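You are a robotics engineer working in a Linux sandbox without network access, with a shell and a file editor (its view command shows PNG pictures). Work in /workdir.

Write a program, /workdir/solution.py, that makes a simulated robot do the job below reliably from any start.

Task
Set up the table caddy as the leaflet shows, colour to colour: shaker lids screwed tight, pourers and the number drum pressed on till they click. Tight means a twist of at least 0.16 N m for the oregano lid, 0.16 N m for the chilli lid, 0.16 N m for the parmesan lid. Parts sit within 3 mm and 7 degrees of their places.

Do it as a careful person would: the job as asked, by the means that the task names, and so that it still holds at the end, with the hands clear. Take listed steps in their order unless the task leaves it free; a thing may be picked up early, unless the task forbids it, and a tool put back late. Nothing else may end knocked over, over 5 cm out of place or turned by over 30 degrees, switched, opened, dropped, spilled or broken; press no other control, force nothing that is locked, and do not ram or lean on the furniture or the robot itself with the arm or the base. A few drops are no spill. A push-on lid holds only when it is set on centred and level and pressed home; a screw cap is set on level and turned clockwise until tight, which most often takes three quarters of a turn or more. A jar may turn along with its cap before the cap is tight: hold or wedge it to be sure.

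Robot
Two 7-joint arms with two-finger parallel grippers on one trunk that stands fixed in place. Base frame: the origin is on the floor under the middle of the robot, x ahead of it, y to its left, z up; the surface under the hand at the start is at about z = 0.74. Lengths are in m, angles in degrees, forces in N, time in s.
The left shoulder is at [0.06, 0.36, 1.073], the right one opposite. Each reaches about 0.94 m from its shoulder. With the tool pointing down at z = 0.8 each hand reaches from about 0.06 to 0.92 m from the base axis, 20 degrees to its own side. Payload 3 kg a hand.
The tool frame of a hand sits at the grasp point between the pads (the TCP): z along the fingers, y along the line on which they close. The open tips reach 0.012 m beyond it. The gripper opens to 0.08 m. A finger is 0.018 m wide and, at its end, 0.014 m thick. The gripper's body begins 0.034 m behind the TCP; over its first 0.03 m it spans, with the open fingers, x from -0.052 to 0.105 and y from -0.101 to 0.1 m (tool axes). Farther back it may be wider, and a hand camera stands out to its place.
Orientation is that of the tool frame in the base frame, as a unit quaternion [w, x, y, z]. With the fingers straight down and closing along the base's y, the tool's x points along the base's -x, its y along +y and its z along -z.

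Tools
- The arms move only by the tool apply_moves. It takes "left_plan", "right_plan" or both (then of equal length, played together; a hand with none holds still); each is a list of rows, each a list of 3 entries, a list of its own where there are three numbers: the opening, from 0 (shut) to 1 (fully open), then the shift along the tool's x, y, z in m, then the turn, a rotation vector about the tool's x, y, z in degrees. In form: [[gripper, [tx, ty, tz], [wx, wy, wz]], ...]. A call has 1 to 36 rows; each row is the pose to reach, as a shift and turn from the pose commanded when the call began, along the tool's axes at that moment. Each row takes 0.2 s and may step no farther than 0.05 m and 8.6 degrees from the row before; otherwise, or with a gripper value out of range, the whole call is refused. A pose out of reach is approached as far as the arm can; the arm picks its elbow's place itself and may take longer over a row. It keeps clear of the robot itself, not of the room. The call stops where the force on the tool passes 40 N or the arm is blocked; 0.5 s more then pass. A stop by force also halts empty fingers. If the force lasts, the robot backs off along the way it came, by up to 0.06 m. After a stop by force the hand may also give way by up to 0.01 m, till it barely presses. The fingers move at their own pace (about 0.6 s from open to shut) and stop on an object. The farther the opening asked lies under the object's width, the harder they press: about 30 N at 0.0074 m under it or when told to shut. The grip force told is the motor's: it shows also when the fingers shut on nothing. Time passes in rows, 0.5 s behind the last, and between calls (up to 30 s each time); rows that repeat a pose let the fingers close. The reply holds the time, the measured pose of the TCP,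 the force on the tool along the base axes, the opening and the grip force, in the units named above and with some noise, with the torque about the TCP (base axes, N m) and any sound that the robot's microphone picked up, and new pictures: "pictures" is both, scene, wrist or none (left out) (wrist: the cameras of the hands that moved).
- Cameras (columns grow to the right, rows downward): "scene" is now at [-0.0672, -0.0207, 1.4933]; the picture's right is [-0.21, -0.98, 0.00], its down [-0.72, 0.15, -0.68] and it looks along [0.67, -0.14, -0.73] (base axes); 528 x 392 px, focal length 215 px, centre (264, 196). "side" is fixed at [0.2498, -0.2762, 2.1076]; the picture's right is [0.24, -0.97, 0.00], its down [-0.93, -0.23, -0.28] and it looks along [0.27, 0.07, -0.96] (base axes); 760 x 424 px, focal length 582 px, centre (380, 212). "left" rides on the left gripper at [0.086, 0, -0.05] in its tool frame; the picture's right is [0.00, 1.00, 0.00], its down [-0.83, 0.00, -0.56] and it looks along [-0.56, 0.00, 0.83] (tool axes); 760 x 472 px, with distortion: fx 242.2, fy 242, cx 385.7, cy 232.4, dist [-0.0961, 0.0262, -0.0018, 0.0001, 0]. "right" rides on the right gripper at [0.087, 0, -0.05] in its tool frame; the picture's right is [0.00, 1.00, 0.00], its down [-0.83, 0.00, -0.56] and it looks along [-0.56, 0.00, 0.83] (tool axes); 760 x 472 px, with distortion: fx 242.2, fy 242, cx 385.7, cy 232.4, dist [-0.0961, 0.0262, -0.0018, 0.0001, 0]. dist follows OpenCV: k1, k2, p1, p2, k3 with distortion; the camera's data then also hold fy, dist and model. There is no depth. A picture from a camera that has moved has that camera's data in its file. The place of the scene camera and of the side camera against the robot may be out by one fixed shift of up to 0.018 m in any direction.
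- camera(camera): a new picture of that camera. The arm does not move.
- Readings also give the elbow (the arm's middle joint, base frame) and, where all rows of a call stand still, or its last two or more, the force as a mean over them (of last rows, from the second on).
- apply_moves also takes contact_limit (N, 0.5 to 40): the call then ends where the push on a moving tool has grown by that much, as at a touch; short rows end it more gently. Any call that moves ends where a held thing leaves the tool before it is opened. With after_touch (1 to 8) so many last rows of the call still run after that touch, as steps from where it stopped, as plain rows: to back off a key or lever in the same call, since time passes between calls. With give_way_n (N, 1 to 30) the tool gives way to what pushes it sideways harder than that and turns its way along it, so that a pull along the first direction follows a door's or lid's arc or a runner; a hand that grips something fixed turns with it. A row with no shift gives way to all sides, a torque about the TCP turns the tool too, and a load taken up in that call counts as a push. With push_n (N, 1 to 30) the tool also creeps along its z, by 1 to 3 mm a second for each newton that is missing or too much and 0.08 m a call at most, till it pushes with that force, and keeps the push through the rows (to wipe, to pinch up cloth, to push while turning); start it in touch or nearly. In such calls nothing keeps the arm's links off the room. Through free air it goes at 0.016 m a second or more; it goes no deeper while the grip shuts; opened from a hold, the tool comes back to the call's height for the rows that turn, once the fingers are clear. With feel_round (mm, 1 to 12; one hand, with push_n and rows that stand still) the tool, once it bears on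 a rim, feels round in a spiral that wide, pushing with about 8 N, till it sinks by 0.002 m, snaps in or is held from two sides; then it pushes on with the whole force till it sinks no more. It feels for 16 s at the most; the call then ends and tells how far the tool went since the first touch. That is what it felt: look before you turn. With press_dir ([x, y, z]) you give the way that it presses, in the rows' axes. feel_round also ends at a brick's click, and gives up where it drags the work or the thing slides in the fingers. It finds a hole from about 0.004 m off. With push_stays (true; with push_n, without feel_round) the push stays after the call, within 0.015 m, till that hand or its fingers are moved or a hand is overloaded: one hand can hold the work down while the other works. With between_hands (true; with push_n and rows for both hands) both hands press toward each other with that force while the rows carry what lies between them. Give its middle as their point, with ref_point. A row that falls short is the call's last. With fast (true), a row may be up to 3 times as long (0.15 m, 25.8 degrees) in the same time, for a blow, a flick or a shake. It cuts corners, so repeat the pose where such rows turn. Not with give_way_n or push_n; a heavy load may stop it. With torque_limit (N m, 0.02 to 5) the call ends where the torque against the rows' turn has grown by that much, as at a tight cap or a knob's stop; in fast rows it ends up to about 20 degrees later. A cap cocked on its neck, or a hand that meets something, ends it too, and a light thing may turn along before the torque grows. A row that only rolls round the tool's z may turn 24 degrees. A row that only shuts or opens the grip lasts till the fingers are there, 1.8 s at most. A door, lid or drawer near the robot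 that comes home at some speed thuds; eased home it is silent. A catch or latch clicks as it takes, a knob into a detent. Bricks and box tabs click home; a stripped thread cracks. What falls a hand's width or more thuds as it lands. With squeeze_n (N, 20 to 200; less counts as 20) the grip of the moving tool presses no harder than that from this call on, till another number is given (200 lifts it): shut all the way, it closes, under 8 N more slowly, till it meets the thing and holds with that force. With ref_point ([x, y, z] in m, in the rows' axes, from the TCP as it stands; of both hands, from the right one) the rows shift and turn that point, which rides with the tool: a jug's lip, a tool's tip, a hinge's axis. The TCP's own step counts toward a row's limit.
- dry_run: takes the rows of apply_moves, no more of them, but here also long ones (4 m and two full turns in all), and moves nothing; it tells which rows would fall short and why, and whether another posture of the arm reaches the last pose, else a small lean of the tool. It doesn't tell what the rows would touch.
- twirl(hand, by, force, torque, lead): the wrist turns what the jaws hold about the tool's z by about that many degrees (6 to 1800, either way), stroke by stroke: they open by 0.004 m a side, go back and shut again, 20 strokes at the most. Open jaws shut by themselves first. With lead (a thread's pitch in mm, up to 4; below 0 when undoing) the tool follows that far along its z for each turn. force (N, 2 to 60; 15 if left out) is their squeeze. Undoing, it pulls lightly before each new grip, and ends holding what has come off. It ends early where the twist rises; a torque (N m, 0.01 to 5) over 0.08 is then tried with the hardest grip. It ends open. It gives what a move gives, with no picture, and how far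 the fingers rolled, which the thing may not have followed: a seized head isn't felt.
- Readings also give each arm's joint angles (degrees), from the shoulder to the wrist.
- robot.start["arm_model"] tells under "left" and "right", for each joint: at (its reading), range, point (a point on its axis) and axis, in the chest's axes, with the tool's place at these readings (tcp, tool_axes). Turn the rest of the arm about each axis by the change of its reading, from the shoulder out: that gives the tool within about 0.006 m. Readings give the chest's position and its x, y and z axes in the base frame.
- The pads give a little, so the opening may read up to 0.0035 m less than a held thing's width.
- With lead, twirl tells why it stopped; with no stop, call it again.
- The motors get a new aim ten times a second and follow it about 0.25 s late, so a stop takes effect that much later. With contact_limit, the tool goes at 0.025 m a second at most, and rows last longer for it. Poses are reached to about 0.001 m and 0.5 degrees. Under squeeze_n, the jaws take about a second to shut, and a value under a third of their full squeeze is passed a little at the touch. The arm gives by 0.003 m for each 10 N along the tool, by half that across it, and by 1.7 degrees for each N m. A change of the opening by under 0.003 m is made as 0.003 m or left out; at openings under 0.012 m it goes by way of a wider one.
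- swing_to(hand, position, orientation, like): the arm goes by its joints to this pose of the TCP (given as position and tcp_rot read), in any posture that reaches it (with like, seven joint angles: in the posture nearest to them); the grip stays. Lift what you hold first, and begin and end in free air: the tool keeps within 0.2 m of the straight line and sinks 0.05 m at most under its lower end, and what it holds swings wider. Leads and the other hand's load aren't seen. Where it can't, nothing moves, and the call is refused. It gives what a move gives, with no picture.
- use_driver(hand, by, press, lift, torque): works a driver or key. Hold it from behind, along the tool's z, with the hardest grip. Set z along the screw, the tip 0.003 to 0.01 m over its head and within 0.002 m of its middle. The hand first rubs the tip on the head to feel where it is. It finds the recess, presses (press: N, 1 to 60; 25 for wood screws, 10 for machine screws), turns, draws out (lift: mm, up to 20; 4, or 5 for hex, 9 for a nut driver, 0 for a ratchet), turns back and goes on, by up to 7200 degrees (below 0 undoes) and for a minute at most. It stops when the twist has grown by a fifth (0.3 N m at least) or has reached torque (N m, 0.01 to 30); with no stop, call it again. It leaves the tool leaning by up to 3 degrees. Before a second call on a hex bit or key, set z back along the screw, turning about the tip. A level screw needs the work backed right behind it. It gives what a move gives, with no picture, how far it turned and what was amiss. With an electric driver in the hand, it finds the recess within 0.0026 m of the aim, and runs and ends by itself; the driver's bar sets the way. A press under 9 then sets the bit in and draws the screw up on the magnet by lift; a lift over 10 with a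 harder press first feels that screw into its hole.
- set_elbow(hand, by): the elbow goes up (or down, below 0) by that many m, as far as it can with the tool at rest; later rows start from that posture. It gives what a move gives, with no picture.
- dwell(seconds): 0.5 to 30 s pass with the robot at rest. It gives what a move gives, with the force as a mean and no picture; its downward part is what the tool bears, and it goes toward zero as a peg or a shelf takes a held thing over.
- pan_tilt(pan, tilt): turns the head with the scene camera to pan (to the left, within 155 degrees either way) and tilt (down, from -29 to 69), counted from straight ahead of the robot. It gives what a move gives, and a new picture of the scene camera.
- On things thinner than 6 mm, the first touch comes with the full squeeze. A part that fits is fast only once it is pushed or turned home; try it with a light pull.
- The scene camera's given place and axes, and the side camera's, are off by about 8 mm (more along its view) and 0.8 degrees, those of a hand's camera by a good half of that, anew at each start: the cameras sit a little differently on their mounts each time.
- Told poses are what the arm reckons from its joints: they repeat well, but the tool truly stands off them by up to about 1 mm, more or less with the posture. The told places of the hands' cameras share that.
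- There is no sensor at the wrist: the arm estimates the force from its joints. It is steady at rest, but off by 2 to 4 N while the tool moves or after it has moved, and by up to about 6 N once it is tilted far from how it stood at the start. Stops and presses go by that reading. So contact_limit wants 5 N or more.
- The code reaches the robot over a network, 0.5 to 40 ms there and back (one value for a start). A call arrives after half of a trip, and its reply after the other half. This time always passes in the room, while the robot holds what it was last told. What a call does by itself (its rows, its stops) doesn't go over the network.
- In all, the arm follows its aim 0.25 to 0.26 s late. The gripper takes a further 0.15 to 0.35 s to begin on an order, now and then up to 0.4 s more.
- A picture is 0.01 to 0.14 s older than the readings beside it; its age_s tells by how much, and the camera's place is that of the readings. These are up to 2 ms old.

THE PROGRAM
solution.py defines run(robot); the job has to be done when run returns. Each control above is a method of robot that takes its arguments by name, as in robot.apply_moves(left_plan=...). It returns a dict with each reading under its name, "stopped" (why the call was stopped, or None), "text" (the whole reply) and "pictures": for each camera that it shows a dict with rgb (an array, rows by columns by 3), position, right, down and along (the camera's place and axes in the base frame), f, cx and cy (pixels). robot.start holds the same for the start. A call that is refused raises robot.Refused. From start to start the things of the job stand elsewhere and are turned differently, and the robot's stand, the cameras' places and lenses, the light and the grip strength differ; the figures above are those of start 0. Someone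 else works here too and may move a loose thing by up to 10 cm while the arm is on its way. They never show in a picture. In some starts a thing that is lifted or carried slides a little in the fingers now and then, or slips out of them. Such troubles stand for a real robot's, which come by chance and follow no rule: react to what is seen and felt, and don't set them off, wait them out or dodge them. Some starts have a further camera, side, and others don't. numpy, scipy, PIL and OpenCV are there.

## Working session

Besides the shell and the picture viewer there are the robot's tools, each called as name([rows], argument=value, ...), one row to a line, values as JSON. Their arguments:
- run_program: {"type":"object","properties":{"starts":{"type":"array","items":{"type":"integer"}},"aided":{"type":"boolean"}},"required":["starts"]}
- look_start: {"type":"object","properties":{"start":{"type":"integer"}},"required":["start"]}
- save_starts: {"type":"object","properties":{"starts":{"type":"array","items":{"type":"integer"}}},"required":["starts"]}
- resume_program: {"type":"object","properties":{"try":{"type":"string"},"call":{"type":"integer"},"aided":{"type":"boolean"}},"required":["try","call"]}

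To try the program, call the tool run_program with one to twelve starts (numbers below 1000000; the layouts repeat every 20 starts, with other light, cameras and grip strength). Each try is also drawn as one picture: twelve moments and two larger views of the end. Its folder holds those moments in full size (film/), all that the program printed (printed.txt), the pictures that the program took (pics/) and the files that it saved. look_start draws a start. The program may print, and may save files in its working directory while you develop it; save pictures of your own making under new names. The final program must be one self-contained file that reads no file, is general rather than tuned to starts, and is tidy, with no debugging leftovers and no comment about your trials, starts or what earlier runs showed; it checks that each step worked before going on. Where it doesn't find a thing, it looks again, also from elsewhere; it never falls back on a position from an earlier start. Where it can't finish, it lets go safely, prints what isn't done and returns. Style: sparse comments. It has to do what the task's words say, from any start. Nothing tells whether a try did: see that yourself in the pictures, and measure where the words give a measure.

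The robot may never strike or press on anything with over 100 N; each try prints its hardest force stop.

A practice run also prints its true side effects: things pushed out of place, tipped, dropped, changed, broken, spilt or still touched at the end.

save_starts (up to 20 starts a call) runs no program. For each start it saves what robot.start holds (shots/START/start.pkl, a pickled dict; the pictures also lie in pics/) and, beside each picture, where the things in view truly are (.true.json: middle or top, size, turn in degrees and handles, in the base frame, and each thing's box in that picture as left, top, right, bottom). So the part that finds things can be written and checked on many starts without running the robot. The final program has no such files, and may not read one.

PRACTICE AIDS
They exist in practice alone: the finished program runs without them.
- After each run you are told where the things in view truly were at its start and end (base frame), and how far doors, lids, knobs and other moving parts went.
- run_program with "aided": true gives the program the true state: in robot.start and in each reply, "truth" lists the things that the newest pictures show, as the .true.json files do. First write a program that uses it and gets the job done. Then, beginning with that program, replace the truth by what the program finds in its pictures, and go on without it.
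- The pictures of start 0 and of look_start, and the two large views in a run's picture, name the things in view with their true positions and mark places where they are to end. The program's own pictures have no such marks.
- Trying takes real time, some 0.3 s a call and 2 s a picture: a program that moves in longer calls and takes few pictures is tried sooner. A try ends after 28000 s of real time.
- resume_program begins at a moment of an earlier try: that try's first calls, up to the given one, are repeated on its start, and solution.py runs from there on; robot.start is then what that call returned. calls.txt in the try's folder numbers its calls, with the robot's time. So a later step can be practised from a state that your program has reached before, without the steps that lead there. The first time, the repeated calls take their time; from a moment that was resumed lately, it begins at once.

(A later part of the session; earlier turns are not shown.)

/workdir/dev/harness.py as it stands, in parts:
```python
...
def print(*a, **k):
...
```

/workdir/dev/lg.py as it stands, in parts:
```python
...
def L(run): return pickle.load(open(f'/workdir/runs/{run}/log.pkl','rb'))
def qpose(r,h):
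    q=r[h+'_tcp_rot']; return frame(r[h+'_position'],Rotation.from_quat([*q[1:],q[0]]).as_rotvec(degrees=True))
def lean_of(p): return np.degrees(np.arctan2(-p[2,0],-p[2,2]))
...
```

```bash
cd /workdir && awk -F'[][ ]' '$2>=300 && $2<=316' runs/023_start39/dev.txt | cut -c1-220; python3 dev/lg.py 023_start39 306 313 | cut -c1-260; echo; awk -F'[][ ]' '$2>=438 && $2<=452' runs/023_start39/dev.txt | cut -c1-220; python3 dev/lg.py 023_start39 441 447 | cut -c1-260
```

```text
[302 403s]    stroke z 0.8435 [-5.1  1.8 29.7] [([0.516, -0.073, 0.821], 58.0), ([0.516, -0.073, 0.786], 110.0)]
[306 410s]    stroke z 0.8433 [-5.5 -0.2 29.6] [([0.516, -0.072, 0.82], 24.0), ([0.516, -0.072, 0.786], 93.0)]
[310 417s]    > apply_moves stopped in row 12 (right hand): the force on the tool passed its limit at 40 N (the readings are from after the stop); the commanded pose is now the measured one
[310 417s]    stroke z 0.8439 [-2.3 -0.5  4.1] [([0.515, -0.072, 0.821], 15.0), ([0.515, -0.072, 0.786], 85.0)]
[314 423s]    stroke z 0.844 [-7.2 -9.3 29.4] [([0.515, -0.07, 0.821], -1.0), ([0.515, -0.071, 0.786], 69.0)]
306 apply_moves right 13 rows last 0.36 [ 0. -0.  0.] [27.7  0.  35.5] {'push_n': 30} -> [ 0.514 -0.072  0.843] lean 38 head 55 w 0.0296 F [-5.5, -0.2, 29.6] q [   5.   24.   30.  127.  131.    5. -157.] 
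307 apply_moves right 4 rows last 0.36 [-0.009  0.001 -0.011] [ 0.  -0.5 -0.4] {} -> [ 0.514 -0.072  0.847] lean 38 head 55 w 0.029 F [-0.1, -1.0, 0.5] q [   5.   24.   30.  127.  131.    5. -155.] 
308 apply_moves right 2 rows last 0.36 [-0.011 -0.    -0.014] [ 0. -0.  0.] {} -> [ 0.514 -0.072  0.865] lean 38 head 55 w 0.029 F [-0.4, 0.8, 0.3] q [   1.   21.   35.  128.  126.    4. -150.] 
309 apply_moves right 5 rows last 0.36 [ 0.009 -0.001  0.011] [-28.    0.3 -35.1] {'fast': True} -> [ 0.515 -0.072  0.851] lean 38 head 100 w 0.029 F [0.7, -0.9, -0.2] q [  -4.   23.   30.  131.   56.   32. -126.] 
310 apply_moves right 13 rows last 0.36 [ 0. -0.  0.] [27.7  0.  35.5] {'push_n': 30} -> [ 0.514 -0.077  0.844] lean 38 head 67 w 0.0293 F [-2.3, -0.5, 4.1] q [  -8.   26.   42.  132.  102.    7. -141.] stopped in row 12 (right hand): the forc
311 apply_moves right 1 rows last 0.36 [0. 0. 0.] [ 0. -0.  0.] {} -> [ 0.514 -0.077  0.844] lean 38 head 67 w 0.0293 F [-2.3, 1.5, 4.0] q [  -6.   25.   40.  132.  102.    8. -140.] 
312 apply_moves right 2 rows last 0.36 [-0.009 -0.    -0.011] [ 0. -0.  0.] {} -> [ 0.514 -0.078  0.857] lean 38 head 67 w 0.029 F [0.0, -0.4, 0.0] q [  -7.   22.   41.  133.   98.    8. -136.] 
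313 apply_moves right 5 rows last 0.36 [0.001 0.    0.008] [-20.3   0.2 -25.4] {'fast': True} -> [ 0.516 -0.074  0.85 ] lean 38 head 100 w 0.029 F [0.7, -0.4, 2.2] q [  -3.   23.   30.  131.   57.   31. -126.] 

[439 622s]    stroke z 0.8435 [-0.5  1.4 29.6] [([0.453, -0.085, 0.82], 144.0), ([0.453, -0.085, 0.786], -177.0)]
[443 630s]    stroke z 0.8432 [-11.1  -1.8  30.3] [([0.454, -0.084, 0.82], 127.0), ([0.454, -0.084, 0.786], 175.0)]
[444 631s]    > apply_moves stopped in row 4 (left hand): the held thing left the tool; the commanded pose is now the measured one
[447 636s]    stroke z 0.8436 [-15.5  -4.2  32. ] [([0.455, -0.083, 0.821], 122.0), ([0.454, -0.083, 0.786], 170.0)]
[450 640s]   screwed [0.454, -0.084, 0.821]
441 apply_moves left 2 rows last 0.36 [ 0.011  0.    -0.012] [-0.  0. -0.] {} -> [ 0.454 -0.084  0.862] lean -41 head -154 w 0.0293 F [-0.4, -2.1, 3.0] q [ 51.  27.   6. 117. -63.  50. -50.] 
442 apply_moves left 5 rows last 0.36 [-0.008 -0.002  0.008] [ 28.9  -0.7 -33.7] {'fast': True} -> [ 0.452 -0.083  0.851] lean -40 head -110 w 0.0293 F [-2.0, -2.3, 0.4] q [ 52.  39.   6.  96. -36.  77. -33.] 
443 apply_moves left 13 rows last 0.36 [0. 0. 0.] [-28.9   0.   34.5] {'push_n': 30} -> [ 0.449 -0.087  0.843] lean -40 head -155 w 0.0302 F [-11.1, -1.8, 30.3] q [ 51.  29.   6. 117. -64.  49. -49.] 
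444 apply_moves left 4 rows last 0.36 [ 0.005  0.002 -0.015] [ 0.1 -0.1  0.1] {} -> [ 0.448 -0.087  0.845] lean -40 head -155 w 0.0212 F [-3.9, -3.3, 2.5] q [ 51.  29.   6. 117. -63.  49. -49.] stopped in row 4 (left hand): the held t
445 apply_moves left 2 rows last 0.36 [ 0.009 -0.    -0.011] [ 0. -0.  0.] {} -> [ 0.449 -0.087  0.859] lean -40 head -155 w 0.029 F [-1.8, -4.1, 2.0] q [ 51.  27.   6. 118. -62.  50. -50.] 
446 apply_moves left 5 rows last 0.36 [-0.001 -0.002  0.01 ] [ 28.8   0.  -34.6] {'fast': True} -> [ 0.452 -0.083  0.852] lean -40 head -110 w 0.029 F [-2.3, -2.4, 3.8] q [ 52.  39.   6.  96. -36.  76. -33.] 
447 apply_moves left 13 rows last 0.36 [0. 0. 0.] [-28.9   0.   34.5] {'push_n': 30} -> [ 0.446 -0.089  0.844] lean -40 head -155 w 0.0299 F [-15.5, -4.2, 32.0] q [ 51.  29.   6. 117. -63.  49. -48.] 
```

```bash
cd /workdir && awk -F'[][ ]' '$2>=138 && $2<=200' runs/023_start35/dev.txt | cut -c1-200; python3 dev/lg.py 023_start35 145 151 post drum toothp | cut -c1-260
```

```text
[139 183s]   lower h=0.0 stop dev [ 0.7 -0.1] F [ 0.3 -0.1  1.5] true off x -0.1 y -1.3 z 0.791 tilt 0
[142 185s] ===== number post
[142 185s]  pick number post left cost 11.3 lean 0>0 head -90>-90
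[146 196s]    confirm number post True 0.52/0.52 moved 0 [ 0.5 -0.1  0. ] tilt 90.0/90
[149 198s]    confirm number post True 0.58/0.58 moved 1 [ 0.6 -1.6  0. ] tilt 90.0/90
[150 200s] PRINT number post: the left arm was held up: stopped in row 7 (left hand): the force on the tool changed by as much as was asked; the commanded pose now lies on the row's line, as far along
[150 200s] RECOVER
[154 207s] HUNT number post
[161 217s]  hunted [ 0.  -0.3  0. ] tilt 90.0/90
[161 217s] ===== number post
[161 217s]  pick number post right cost 13.1 lean 0>0 head -90>-135
[164 230s]    confirm number post True 0.67/0.67 moved 1 [ 0.7 -0.6  0. ] tilt 90.0/90
[167 232s]    confirm number post True 0.57/0.57 moved 0 [ 0.  -0.6  0. ] tilt 90.0/90
[170 236s]   closed w=0.0195 [ 0.3 -0.6  0. ] tilt 90.0/90
[171 236s]   grasp [ 0.  -0.6 -0.1] tilt 90.1/90 seen 0.87/53 [-0.9 -0.2  1.   0.   1.2  0. ]
[171 236s]   set down
[174 240s]    load 0.98/50 [ 0.4  0.2 -0.6  0.  -1.5  0. ] [-0.8 -1.   0.2] tilt 90.2/90
[176 243s]   lower h=0.8 stop dev [-0.2  0.6] F [0.3 0.1 0.6] true off x 106.7 y -256.4 z 0.75 tilt 90
[178 245s] ===== number post
[178 245s]  pick number post left cost 3.3 lean -35>55 head -135>12
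[183 254s]    confirm number post True 0.80/0.80 moved 0 [-0.  -1.2  0. ] tilt 90.0/90
[186 256s]    confirm number post True 0.69/0.69 moved 0 [-0.4 -1.3  0. ] tilt 90.0/90
[189 260s]   closed w=0.0195 [-0.2 -1.3  0. ] tilt 90.0/90
[190 260s]   grasp [-0.3 -1.3 -0.1] tilt 89.9/90 seen 0.90/118 [ 1.4  0.1  0.8  0.  -1.9  0. ]
[192 262s] REFUSED swing_to it found no way there; nothing moved
[194 267s]    load 0.83/117 [ 0.1  0.2  0.1 -0.  -0.1 -0. ] [ 0.6 -0.   0.9] tilt 0.4/0
[194 267s]    caddy 0.00/0 moved [0. 0. 0.] [ 0.3 -0.2 -0. ] tilt 0.0/0
[196 268s]    load 0.66/118 [-0.8  0.2  0.5 -0.  -0.3  0. ] [ 0.2 -0.6  0.7] tilt 0.1/0
[196 268s]    load 0.67/118 [-0.8  0.2  0.5 -0.  -0.3  0. ] [ 0.2 -0.6  0.7] tilt 0.1/0
[196 268s]    caddy 0.75/91 moved [-1.   0.7  0. ] [-0.7  0.5 -0. ] tilt 0.0/0
[196 268s]    caddy 0.77/91 moved [-1.1  0.8  0.1] [-0.8  0.6  0.1] tilt 0.0/0
[198 271s]   lower h=0.7 stop dev [0.4 0. ] F [ 3.  -0.1 -0.4] true off x -0.3 y 0.7 z 0.819 tilt 0
145 swing_to left  -> [0.439 0.048 0.922] lean 0 head -90 w 0.0351 F [0.6, 0.9, 1.2] q [ 35.   4.   4. 139.  -0.  37. -50.] 
        toothpick dispenser [0.396, -0.069, 0.776] yaw -91.0 tilt 0
        number post [0.44, -0.008, 0.75] yaw 91.0 tilt 90
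        number drum [0.389, -0.015, 0.76] yaw -91.0 tilt 0
146 camera left 
        toothpick dispenser [0.396, -0.069, 0.776] yaw -91.0 tilt 0
        number post [0.44, -0.008, 0.75] yaw 91.0 tilt 90
        number drum [0.389, -0.015, 0.76] yaw -91.0 tilt 0
147 apply_moves left 1 rows last 0.43 [0. 0. 0.] [ 0. -0. -0.] {} -> [0.44  0.048 0.922] lean 0 head -90 w 0.0351 F [0.7, 0.8, 1.2] q [ 35.   4.   4. 139.  -0.  37. -50.] 
        toothpick dispenser [0.396, -0.069, 0.776] yaw -91.0 tilt 0
        number post [0.44, -0.008, 0.75] yaw 91.0 tilt 90
        number drum [0.389, -0.015, 0.76] yaw -91.0 tilt 0
148 apply_moves left 5 rows last 0.43 [-0.     0.     0.142] [-0.  -0.  -0.1] {} -> [0.44  0.048 0.781] lean 0 head -90 w 0.0351 F [1.1, -0.5, 0.0] q [ 40.  24.  -0. 138.   0.  18. -51.] 
        toothpick dispenser [0.396, -0.069, 0.776] yaw -91.0 tilt 0
        number post [0.44, -0.008, 0.75] yaw 91.0 tilt 90
        number drum [0.389, -0.015, 0.76] yaw -91.0 tilt 0
149 camera left 
        toothpick dispenser [0.396, -0.069, 0.776] yaw -91.0 tilt 0
        number post [0.44, -0.008, 0.75] yaw 91.0 tilt 90
        number drum [0.389, -0.015, 0.76] yaw -91.0 tilt 0
150 apply_moves left 7 rows last 0.43 [-0.002  0.     0.026] [0. 0. 0.] {'contact_limit': 12} -> [0.44  0.046 0.758] lean 0 head -90 w 0.0351 F [0.6, 0.1, 0.6] q [ 40.  28.   0. 136.   0.  15. -50.] stopped in row 7 (left hand): the force 
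        toothpick dispenser [0.396, -0.069, 0.776] yaw -91.0 tilt 0
        number post [0.44, -0.008, 0.75] yaw 91.0 tilt 90
        number drum [0.389, -0.015, 0.76] yaw -91.0 tilt 0
151 apply_moves left 4 rows last 0.43 [-0.001  0.    -0.164] [-0. -0. -0.] {} -> [0.44  0.046 0.921] lean 0 head -90 w 0.0351 F [1.1, -0.7, -1.1] q [ 38.   4.   1. 138.   0.  37. -50.] 
        toothpick dispenser [0.396, -0.069, 0.776] yaw -91.0 tilt 0
        number post [0.44, -0.008, 0.75] yaw 91.0 tilt 90
        number drum [0.389, -0.015, 0.76] yaw -91.0 tilt 0
```

```bash
cd /workdir && ls dev; cat dev/lids.py; python3 dev/lids.py 023 | cut -c1-250 | head -40; ls *.md notes* 2>/dev/null
```

```text
build.py
cam.py
harness.py
kin.py
leaflets.pkl
lg.py
lids.py
mock.py
slides.py
sum.py
tp.py
tv.py
x2.py
x3.py
x4.py
x_drop.py
xcore.py
exec(open('/workdir/dev/lg.py').read())
for run in sorted(os.listdir('/workdir/runs')):
    if run[:3] not in sys.argv[1:] or not os.path.exists(f'/workdir/runs/{run}/log.pkl'): continue
    groups=[]; last=-9
    for n,name,kw,r in L(run)['log']:
        if kw.get('push_n')==30 and (kw.get('left_plan') or kw.get('right_plan'))[0][0]>0:
            h='left' if 'left_plan' in kw else 'right'; p=qpose(r,h)
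            if n-last>8: groups.append([])
            last=n; T={t['name']:t for t in r.get('truth',[])}
            lid=min((k for k in T if k.endswith('lid')),key=lambda k:np.linalg.norm(T[k]['centre']-p[:3,3]),default=None)
            rel=T[lid]['yaw']-T[lid[:-3]+'shaker']['yaw'] if lid and lid[:-3]+'shaker' in T else np.nan
            groups[-1].append((p[:3,3]*1e3,rel,np.linalg.norm(kw[h+'_plan'][-1][2]),lean_of(p),r['stopped'],lid,T[lid]['tilt'] if lid else 0))
    for g in groups:
        ref=np.median([x[0] for x in g[1:4]],0); rel=-np.unwrap([x[1] for x in g],period=360); rel-=rel[0]
        print(run[4:],(g[0][5] or '')[:3],f'lean {g[0][3]:.0f} x{g[-1][2]:.0f}',' '.join(f"{r:.0f}/{g[0][0][2]-x[0][2]:.1f}/{np.linalg.norm((x[0]-ref)[:2]):.1f}"+'!'*bool(x[4])+(f't{x[6]}' if x[6]>2 else '') for r,x in list(zip(rel,g))[-6:]))
start30 chi lean -40 x45 318/2.7/0.4 397/3.4/0.8 461/3.8/0.4 461/4.1/7.0 461/4.1/1.9 462/3.9/3.4
start30 par lean 30 x45 279/2.4/0.2 349/3.0/0.8 418/3.3/0.9 471/4.1/1.1 471/4.3/4.0 470/4.0/1.8
start30 ore lean 30 x45 252/2.1/0.7 336/2.7/0.6 420/3.4/0.6 456/3.7/0.9 456/3.5/1.8 456/3.7/2.6
start34 chi lean 31 x45 323/3.0/1.3 387/3.4/0.6 451/3.7/1.0 472/3.9/1.3 473/3.7/2.1 476/4.0/2.5
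start34 par lean -41 x45 251/2.1/0.2 335/2.8/0.6 419/3.7/1.2 451/4.0/1.1 456/3.5/2.2 456/2.1/4.9t4
start34 ore lean -40 x45 179/1.6/0.2 268/2.1/0.0 357/3.0/1.1 443/3.8/1.3 450/3.8/0.5 450/3.5/2.4
start35 chi lean -41 x45 322/2.6/0.7 386/3.1/0.7 451/3.8/1.0 475/3.9/1.1 475/2.9/5.3t3 475/3.6/3.5
start35 par lean -41 x45 239/1.7/0.0 318/2.6/0.8 397/3.4/1.0 461/3.6/1.0 461/2.2/5.8t4 461/3.6/4.1
start35 ore lean -40 x45 318/2.7/0.6 398/3.4/0.9 443/3.8/0.2 460/3.9/3.3 461/3.9/3.1 460/3.8/3.7
start37 chi lean 30 x45 348/3.0/0.7 418/3.4/1.3 461/3.9/0.4 472/3.9/0.6 471/4.2/2.5 471/4.0/3.4
start37 par lean -41 x45 324/2.9/0.6 389/3.3/0.9 453/4.0/1.0 475/4.0/0.4 475/4.1/1.5 476/3.2/5.8
start37 ore lean -40 x45 179/1.5/0.3 268/2.2/0.5 357/2.9/1.7 442/3.9/2.4 452/3.3/5.1 451/3.7/4.0
start38 chi lean 38 x45 300/2.5/0.2 375/3.0/0.5 449/3.5/0.9 469/4.1/4.0 469/4.1/4.9 469/4.0/5.7
start38 par lean 38 x45 315/2.5/1.2 395/3.3/1.2 463/3.8/1.9 463/3.9/4.2 464/4.2/7.8 464/4.0/5.7
start38 ore lean 38 x45 266/2.3/0.9 355/3.1/1.8 439/3.5/1.1 452/3.9/4.1 452/4.2/4.1 452/4.0/8.7
start39 chi lean 38 x45 300/2.5/0.8 374/3.1/1.1 449/3.6/0.5 466/3.8/0.6 467/3.2/4.8! 467/3.1/4.3
start39 par lean 38 x45 299/2.5/0.6 372/3.0/0.4 447/3.6/0.5 467/3.7/0.7 466/3.6/3.7 466/2.6/7.2
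start39 ore lean -40 x45 179/1.6/0.4 269/2.2/0.2 356/3.2/0.5 443/3.8/0.7 452/4.1/5.7 452/3.7/9.7
```

```bash
cd /workdir && cat > dev/twist.py <<'E'
exec(open('/workdir/dev/lg.py').read())
out=[]
for run in sorted(os.listdir('/workdir/runs')):
    if run[:3] not in sys.argv[1:] or not os.path.exists(f'/workdir/runs/{run}/log.pkl'): continue
    groups=[]; last=-9
    for n,name,kw,r in L(run)['log']:
        if kw.get('push_n')==30 and (kw.get('left_plan') or kw.get('right_plan'))[0][0]>0:
            h='left' if 'left_plan' in kw else 'right'; p=qpose(r,h)
            if n-last>8: groups.append([])
            last=n; T={t['name']:t for t in r.get('truth',[])}
            lid=min((k for k in T if k.endswith('lid')),key=lambda k:np.linalg.norm(T[k]['centre']-p[:3,3]),default=None)
            if not lid: continue
            F=np.array(r[h+'_contact_force']); M=np.array(r[h+'_moment']); d=p[:3,3]-T[lid]['centre']
            groups[-1].append((M[2]+np.cross(d,F)[2],T[lid]['yaw']-T.get(lid[:-3]+'shaker',{'yaw':np.nan})['yaw'],lean_of(p),lid))
    for g in groups:
        if len(g)<5: continue
        rel=-np.unwrap([x[1] for x in g],period=360); stall=rel>=rel[-1]-2; m=np.array([x[0] for x in g])
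        print(run,g[0][3][:3],f'{g[0][2]:.0f}','free',m[~stall].round(2),'stall',m[stall].round(2))
        out.append((np.median(m[~stall]),m[stall].max(),np.median(m[stall])))
o=np.array(out); print(o.mean(0),o.std(0), np.sort(o[:,1]-o[:,0]).round(2))
E
python3 dev/twist.py 021 023 | cut -c1-200
```

```text
021_start25 chi 31 free [0.24 0.18 0.09 0.27 0.09 0.12 0.21 0.21] stall [0.2  0.38 0.35]
021_start25 par -41 free [0.15 0.07 0.12 0.22 0.15 0.39] stall [0.45 0.33 0.33]
021_start25 ore -40 free [ 0.08  0.04 -0.14 -0.19 -0.1  -0.2 ] stall [ 0.07  0.02 -0.08]
021_start27 chi 31 free [-0.03  0.03 -0.03  0.07  0.01  0.11 -0.02  0.13] stall [0.18 0.08]
021_start27 par 30 free [0.08 0.08 0.18 0.2  0.06 0.27 0.03 0.24] stall [0.24 0.3 ]
021_start27 ore -40 free [ 0.12  0.25  0.17  0.03  0.01 -0.05] stall [0.38 0.28]
021_start29 chi 38 free [0.18 0.   0.13 0.09 0.05 0.06] stall [0.14 0.27 0.38]
021_start29 par 30 free [-0.04  0.1  -0.05 -0.03 -0.11  0.01 -0.15] stall [0.31 0.31 0.23]
021_start29 ore 9 free [-0.08  0.08 -0.04 -0.14 -0.01 -0.09  0.11  0.  ] stall [0.04 0.22 0.15]
021_start30 chi -40 free [-0.    0.03 -0.18 -0.02 -0.12 -0.05] stall [ 0.19  0.23 -0.07]
021_start30 par 30 free [-0.14 -0.07  0.02  0.01 -0.21 -0.   -0.03] stall [-0.17 -0.05  0.06]
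021_start30 ore 30 free [0.25 0.01 0.04 0.04 0.17 0.23] stall [0.13 0.33 0.29]
021_start32 chi 30 free [0.15 0.13 0.19 0.06 0.2  0.17 0.22 0.2 ] stall [0.33 0.28]
021_start32 par -41 free [ 0.08  0.17  0.22  0.11  0.06 -0.15  0.09 -0.04  0.29] stall [0.3  0.38]
021_start32 ore -40 free [0.4  0.36 0.26 0.26 0.33 0.5 ] stall [0.4  0.54]
021_start33 chi 30 free [-0.02 -0.12 -0.05  0.11 -0.03 -0.09  0.16] stall [0.13 0.03 0.09]
021_start33 par 30 free [-0.15 -0.06  0.03 -0.09 -0.08 -0.02 -0.05  0.01] stall [ 0.1  -0.05]
021_start33 ore 38 free [-0.02 -0.01 -0.03  0.08 -0.02  0.27] stall [0.32 0.44]
023_start30 chi -40 free [-0.08 -0.06 -0.19 -0.01 -0.06  0.02] stall [0.17 0.28 0.11 0.07]
023_start30 par 30 free [-0.01 -0.1  -0.12 -0.17 -0.13  0.   -0.05] stall [ 0.05 -0.16  0.06]
023_start30 ore 30 free [-0.    0.12  0.13  0.2   0.17  0.02] stall [0.48 0.27 0.27]
023_start34 chi 31 free [ 0.11  0.13  0.12 -0.02 -0.    0.03  0.09  0.06  0.17  0.15] stall [0.26]
023_start34 par -41 free [-0.08  0.01  0.05 -0.02  0.06 -0.06 -0.09] stall [0.28 0.26]
023_start34 ore -40 free [-0.21 -0.18 -0.32 -0.19 -0.35 -0.11] stall [-0.09  0.04]
023_start35 chi -41 free [-0.08 -0.16 -0.17 -0.22 -0.   -0.01  0.01 -0.23] stall [0.01 0.19 0.13]
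023_start35 par -41 free [-0.17  0.13  0.08 -0.1  -0.05 -0.06] stall [ 0.03  0.19 -0.  ]
023_start35 ore -40 free [-0.    0.    0.15  0.18  0.02  0.08 -0.09] stall [ 0.01 -0.11  0.16]
023_start37 chi 30 free [0.21 0.07 0.13 0.16 0.17 0.2  0.15 0.2 ] stall [0.51 0.23 0.49]
023_start37 par -41 free [0.05 0.18 0.15 0.08 0.06 0.05 0.11 0.12] stall [0.32 0.29 0.18]
023_start37 ore -40 free [0.39 0.36 0.16 0.31 0.25 0.35] stall [0.54 0.6 ]
023_start38 chi 38 free [0.11 0.13 0.04 0.04 0.12 0.01 0.1 ] stall [0.24 0.27 0.27]
023_start38 par 38 free [ 0.14  0.05 -0.02  0.02  0.16 -0.  ] stall [0.34 0.22 0.34 0.24]
023_start38 ore 38 free [-0.02 -0.11  0.01  0.05  0.05 -0.01] stall [0.12 0.19 0.25]
023_start39 chi 38 free [-0.18 -0.03 -0.16 -0.12 -0.38  0.1  -0.14] stall [-0.1  -0.08  0.  ]
023_start39 par 38 free [-0.09 -0.17 -0.06 -0.04 -0.26 -0.21 -0.16] stall [ 0.   -0.12  0.02]
023_start39 ore -40 free [0.24 0.17 0.19 0.22 0.22 0.26] stall [0.34 0.37]
[0.038 0.273 0.214] [0.126 0.15  0.158] [0.09 0.14 0.14 0.15 0.15 0.15 0.16 0.16 0.16 0.16 0.17 0.17 0.18 0.18 0.2  0.2  0.22 0.23 0.23 0.25 0.25 0.25 0.26 0.26 0.29 0.3  0.3  0.31 0.31 0.31 0.31 0.34
```

```bash
cd /workdir && head -c 2500 dev/x2.py; echo ......; head -c 2500 dev/x3.py; echo .....; head -c 2500 dev/x4.py; for r in runs/00[3-9]*; do echo "## $r"; head -c 400 $r/printed.txt; done 2>/dev/null | head -80
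```

```text
def run(robot):
    robot=Rec(robot)
    try: main(robot)
    finally: save()
def main(robot):
    T={t['name']:t for t in robot.start['truth']}
    L=Arm(robot,'left'); R=Arm(robot,'right')
    c=np.array(T['table caddy']['centre']); X={}
    for A,B,sg in((R,L,-1),(L,R,1)):
        B.swing([0.4,-sg*0.42,1.1],DOWN); pics=[]
        for i,(az,tilt,d) in enumerate([(-sg*30,-15,0.24),(-sg*100,-10,0.25),(sg*40,0,0.26),(-sg*30,15,0.3)]):
            p,Rt=lookpose(c,az,tilt,d)
            if i==0: A.swing(p+[0,0,0.08],Rt)
            pics.append(A.go(p,Rt,hold=2,pictures='wrist')['pictures'][A.name]); A.show('cal')
        X[A.name]=fit_caddy(pics,np.r_[c[:2],T['table caddy']['yaw'],0.766,np.zeros(6)])
    x=X['left']; well=rz(x[2])@[-.098,-.048,0]+[x[0],x[1],0]
    s=np.array(T['oregano shaker']['centre']); nm=['oregano shaker','oregano lid']
    Rt=tool(0,0)
    L.go([s[0],s[1],0.95],Rt); L.go([s[0],s[1],0.86],hold=2,pictures='wrist'); L.fine(np.array([s[0],s[1],0.80]),step=0.02)
    L.go(g=0,hold=3); L.show('grip',nm)
    L.go([s[0],s[1],0.93],step=0.02,hold=2,pictures='wrist'); L.show('lift',nm)
    L.go([well[0],well[1],0.93]); L.fine(np.array([well[0],well[1],0.832]),step=0.02); L.go(pictures='wrist'); L.show('hover',nm)
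    L.go(L.p-[0,0,0.010],step=0.002,hold=2); L.show('probe',nm)
    L.go(L.p-[0,0,0.022],step=0.002,hold=2,contact_limit=8); L.show('down',nm)
    L.go(push_n=10,feel_round=3,hold=2); L.show('feel',nm)
    L.go(g=0.75,hold=3); L.go(L.p+[0,0,0.05],pictures='wrist',hold=1); L.go(L.p+[0,0,0.1]); L.show('released',nm)
    L.swing([0.4,0.42,1.1],DOWN)
    x=X['right']; well=rz(x[2])@[-.098,-.048,0]+[x[0],x[1],0]
    s=np.array(T['oregano lid']['centre']); Rt=tool(30,30)
    R.swing([s[0],s[1],0.95],Rt); R.go([s[0],s[1],0.80],hold=2,pictures='wrist'); R.fine(np.array([s[0],s[1],0.757]),step=0.02)
    R.go(g=0,hold=3); R.show('grip',nm)
    R.go([s[0],s[1],0.95],step=0.02,hold=2,pictures='wrist'); R.show('lift',nm)
    R.go([well[0],well[1],0.95],tool(30,30)); R.fine(np.array([well[0],well[1],0.845]),step=0.02); R.go(pictures='both'); R.show('hover',nm)
    for i in range(9):
        R.go(R.p-[0,0,0.002],step=0.001,hold=2); R.show('down',nm)
        if (R.get('position')-R.p)[2]>0.002: break
    print(X,R.p,R.R)
......
def run(robot):
    robot=Rec(robot)
    try: main(robot)
    finally: save()
def brief(R,tag,n=8):
    r=R.robot.last
    extra=[l for l in r['text'].split('\n') if not l.startswith(('left_','right_','chest','head','time_s','left joints','right joints','pictures'))]
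    M=[];Ml=[];F=[]
    for i in range(n):
        r=R.robot.dwell(seconds=0.5); M.append(R.get('moment')); Ml.append(r['left_moment']); F.append(r.get('right_mean force',R.get('contact_force')))
    T={t['name']:t for t in r['truth']}; a,b,c=T['oregano shaker'],T['oregano lid'],T['table caddy']
    print(len(LOG),tag,'F',np.mean(F,0).round(1),'M',np.mean(M,0)[2].round(3),np.mean(Ml,0)[2].round(3),'sh',a['yaw'],a['tilt'],'lid',b['yaw'],b['centre'][2],'rel',(b['yaw']-a['yaw']-126)%-360,[e[:70] for e in extra])
def main(robot):
    R=Arm(robot,'right'); L=Arm(robot,'left'); R.g=0
    R.R=tool(-30,30); z=R.get('position')[2]+0.0003
    R.p=np.array([0.5165,0.092,R.get('position')[2]-0.0082])
    R.go([0.5165,0.092,z],step=0.003); R.go(g=0.8,hold=1); R.go(R.p+[0,0,0.025]); R.go(g=0.36,hold=2)
    c=np.array([0.516,0.0922,0.829+0.0149])
    def stroke(a0,a1,d,tag,**kw):
        R.go(c+[0,0,0.004],tool(a0,30)); R.go(c-[0,0,d],step=0.003,hold=1); f=R.robot.last.get('right_mean force'); dev=(R.get('position')-c)*1000
        R.go(R=tool(a1,30),astep=8,hold=1,**kw); brief(R,tag+' '+str(f)+str(dev.round(1)),1); print('   ',((R.get('position')-c)*1000).round(1),R.get('gripper_width'),[t['centre'] for t in robot.last['truth'] if t['name']=='table caddy'])
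        R.go(c+[0,0,0.004],step=0.006)
    stroke(-30,30,0.007,'undo')
    stroke(30,-30,0.005,'d5')
    stroke(30,-30,0.008,'d8')
    stroke(30,-30,0.011,'d11')
    stroke(30,-30,0.013,'d13')
    stroke(-30,30,0.013,'undo13')
    R.go(c+[0,0,0.002],tool(30,30))
    R.go(hold=6,push_n=30,press_dir=list(R.R.T@[0,0,-1])); brief(R,'pushn',1); R.R=tool(30,30); R.show()
    R.go(R=tool(-30,30),astep=5,hold=1,push_n=30,press_dir=list(R.R.T@[0,0,-1])); brief(R,'pushn turn',1); R.show()
    R.go(R.p+[0,0,0.03],hold=2); R.show()
.....
def run(robot):
    robot=Rec(robot)
    try: main(robot)
    finally: save()
def main(robot):
    T={t['name']:t for t in robot.start['truth']}
    L=Arm(robot,'left'); R=Arm(robot,'right')
    c=np.array(T['table caddy']['centre'])
    L.swing([0.36,0.42,1.1],DOWN)
    for A,sg in((R,-1),(L,1)):
        for p,Rt in (([.40,sg*.30,1.05],tool(0,0)),([.58,sg*.08,1.08],tool(0,-10)),([.66,sg*.38,1.06],tool(-sg*60,0))):
            A.swing(p,Rt); robot.camera(camera=A.name)
        for i,(az,tilt,d) in enumerate([(-sg*30,-15,0.27),(-sg*100,-10,0.28),(sg*40,0,0.29),(-sg*30,15,0.34)]):
            p,Rt=lookpose(c,az,tilt,d)
            A.swing(p,Rt); robot.camera(camera=A.name)
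        A.swing([0.36,sg*0.42,1.1],DOWN)
    LOG.insert(0,('start',{},robot.start,0))
## runs/003_start4
dict_keys(['table caddy', 'oil cruet', 'vinegar cruet', 'oregano shaker', 'chilli shaker', 'parmesan shaker', 'toothpick dispenser', 'napkin bundle', 'number post', 'oil pourer', 'vinegar pourer', 'oregano lid', 'chilli lid', 'parmesan lid', 'number drum', 'leaflet'])
time_s: 2.7
left_position: [0.4507, 0.4191, 1.0997]
left_tcp_rot: [0.0, -0.003, 1.0, -0.001]
left_contact_force: [0.9, -0.4, -0.7]
## runs/004_start0
STOP stopped in row 7 (left hand): the force on the tool passed its limit at 40 N (the readings are from after the stop); the commanded pose is now the measured one
STOP stopped in row 6 (left hand): the force on the tool passed its limit at 40 N (the readings are from after the stop); the commanded pose is now the measured one
## runs/005_start12
swing [ -8. -38.  -2. 150.  -1.  68.  -9.] [ -8. -38.  -2. 150.  -1.  68.  -9.] [-0.3  0.5  0. ]
swing [32. 28. 10. 89. -2. 78. 11.] [31. 28. 11. 89. -2. 78. 12.] [-0.0914  0.1845 -0.3842]
[3] cal t=4.6 p=[0.5436 0.0467 0.9093] dev=[-0.2  0.3 -0.1] F=[1.57, -1.58, 0.11] M=[ 0.17  0.22 -0.2 ] w=0.0799 g=0.1 [] []
[4] cal t=7.3 p=[0.5545 0.0257 0.9176] dev=[0.2 0.2 0.3] F=[-0.8, -0.59, -0.8] M=[ 0.0## runs/005_start17
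swing [ -8. -38.  -2. 150.  -1.  68.  -9.] [ -8. -38.  -2. 150.  -1.  68.  -9.] [-0.5  0.3  0.5]
swing [29. 24.  7. 95. -1. 76.  6.] [27. 25.  9. 95. -2. 76.  6.] [-0.2914  0.0845 -0.1842]
[3] cal t=4.8 p=[ 0.5602 -0.0071  0.9094] dev=[-0.6  0.5  0. ] F=[0.51, -0.49, 1.22] M=[ 0.09 -0.16  0.05] w=0.08 g=0.0 [] []
[4] cal t=7.5 p=[ 0.5715 -0.0282  0.9173] dev=[ 0.2  0.3 -0. ] F=[0.38, 0.66, 0.35] M## runs/006_start17
True
[1] ease t=104.2 p=[0.517  0.092  0.8337] dev=[0.  0.  1.1] F=[2.19, 1.76, 2.46] M=[ 0.24  0.04 -0.14] w=0.0442 g=23.5 [([0.516, 0.092, 0.786], -38.0, 0), ([0.516, 0.092, 0.825], 88.0, 0)] []
[2] az15 t=105.9 p=[0.5172 0.0916 0.834 ] dev=[ 0.2 -0.4  1.4] F=[3.29, -0.8, 3.22] M=[ 0.14  0.07 -0.03] w=0.0442 g=23.8 [([0.516, 0.091, 0.786], -48.0, 0), ([0.516, 0.091, 0.825], 74.0, 0)] []
[3] az0 ## runs/007_start17
2 P12 az10 dev [0.4 0.1 4.1] F [2. 1. 8.] Mz 0.0 sh -39.0 0 lid 68.0 0.825 rel -19.0 cad [0.565, -0.005] -89.0 []
3 P12 az-10 dev [0.2 0.  4.3] F [ 3. -0. 10.] Mz -0.2 sh -39.0 0 lid 48.0 0.825 rel -39.0 cad [0.565, -0.005] -89.0 []
4 P12 az-30 dev [-0.1 -0.1  4.1] F [ 3. -1.  9.] Mz -0.24 sh -40.0 0 lid 28.0 0.825 rel -58.0 cad [0.565, -0.005] -89.0 []
10 P12 az10 dev [0.2 0.3 4.6] F [0. 0. 8.] M## runs/008_start17
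16 free F [ 2.8  0.4 -0.8] M [ 0.235  0.27  -0.261] 0.011 -0.048 sh -57.0 0 lid -93.0 0.821 rel -162.0 [0.566, -0.005] []
32 P8 F [ 2.5 -0.2  9.9] M [ 0.157  0.255 -0.11 ] 0.007 -0.042 sh -87.0 0 lid -123.0 0.821 rel -162.0 [0.566, -0.005] []
50 P15 F [ 1.7 -0.9 14.5] M [ 0.485  0.152 -0.104] 0.008 -0.046 sh -109.0 0 lid -149.0 0.821 rel -166.0 [0.566, -0.005] []
68 P22 F [ 0.3  0.8 19.1] M [ 0.42## runs/009_start17
5 free F [ 1.  -0.2  0.8] M [ 0.16 -0.03 -0.05] 0.0 -0.04 sh -57.0 0 lid -93.0 0.821 rel -162.0 [0.566, -0.005] []
9 undone F [-1.6 -2.  19.1] M [-0.19 -0.27 -0.19] 0.0 0.0 sh -57.0 1 lid -48.0 0.821 rel -117.0 [0.566, -0.005] []
11 az35 F [-1.3  0.1 19.5] M [-0.19 -0.2   0.  ] 0.0 0.0 sh -58.0 0 lid -58.0 0.821 rel -126.0 [0.566, -0.005] []
13 az25 F [-1.4 -1.5 21.2] M [-0.27 -0.26  0.07] 0.0 0.0
```

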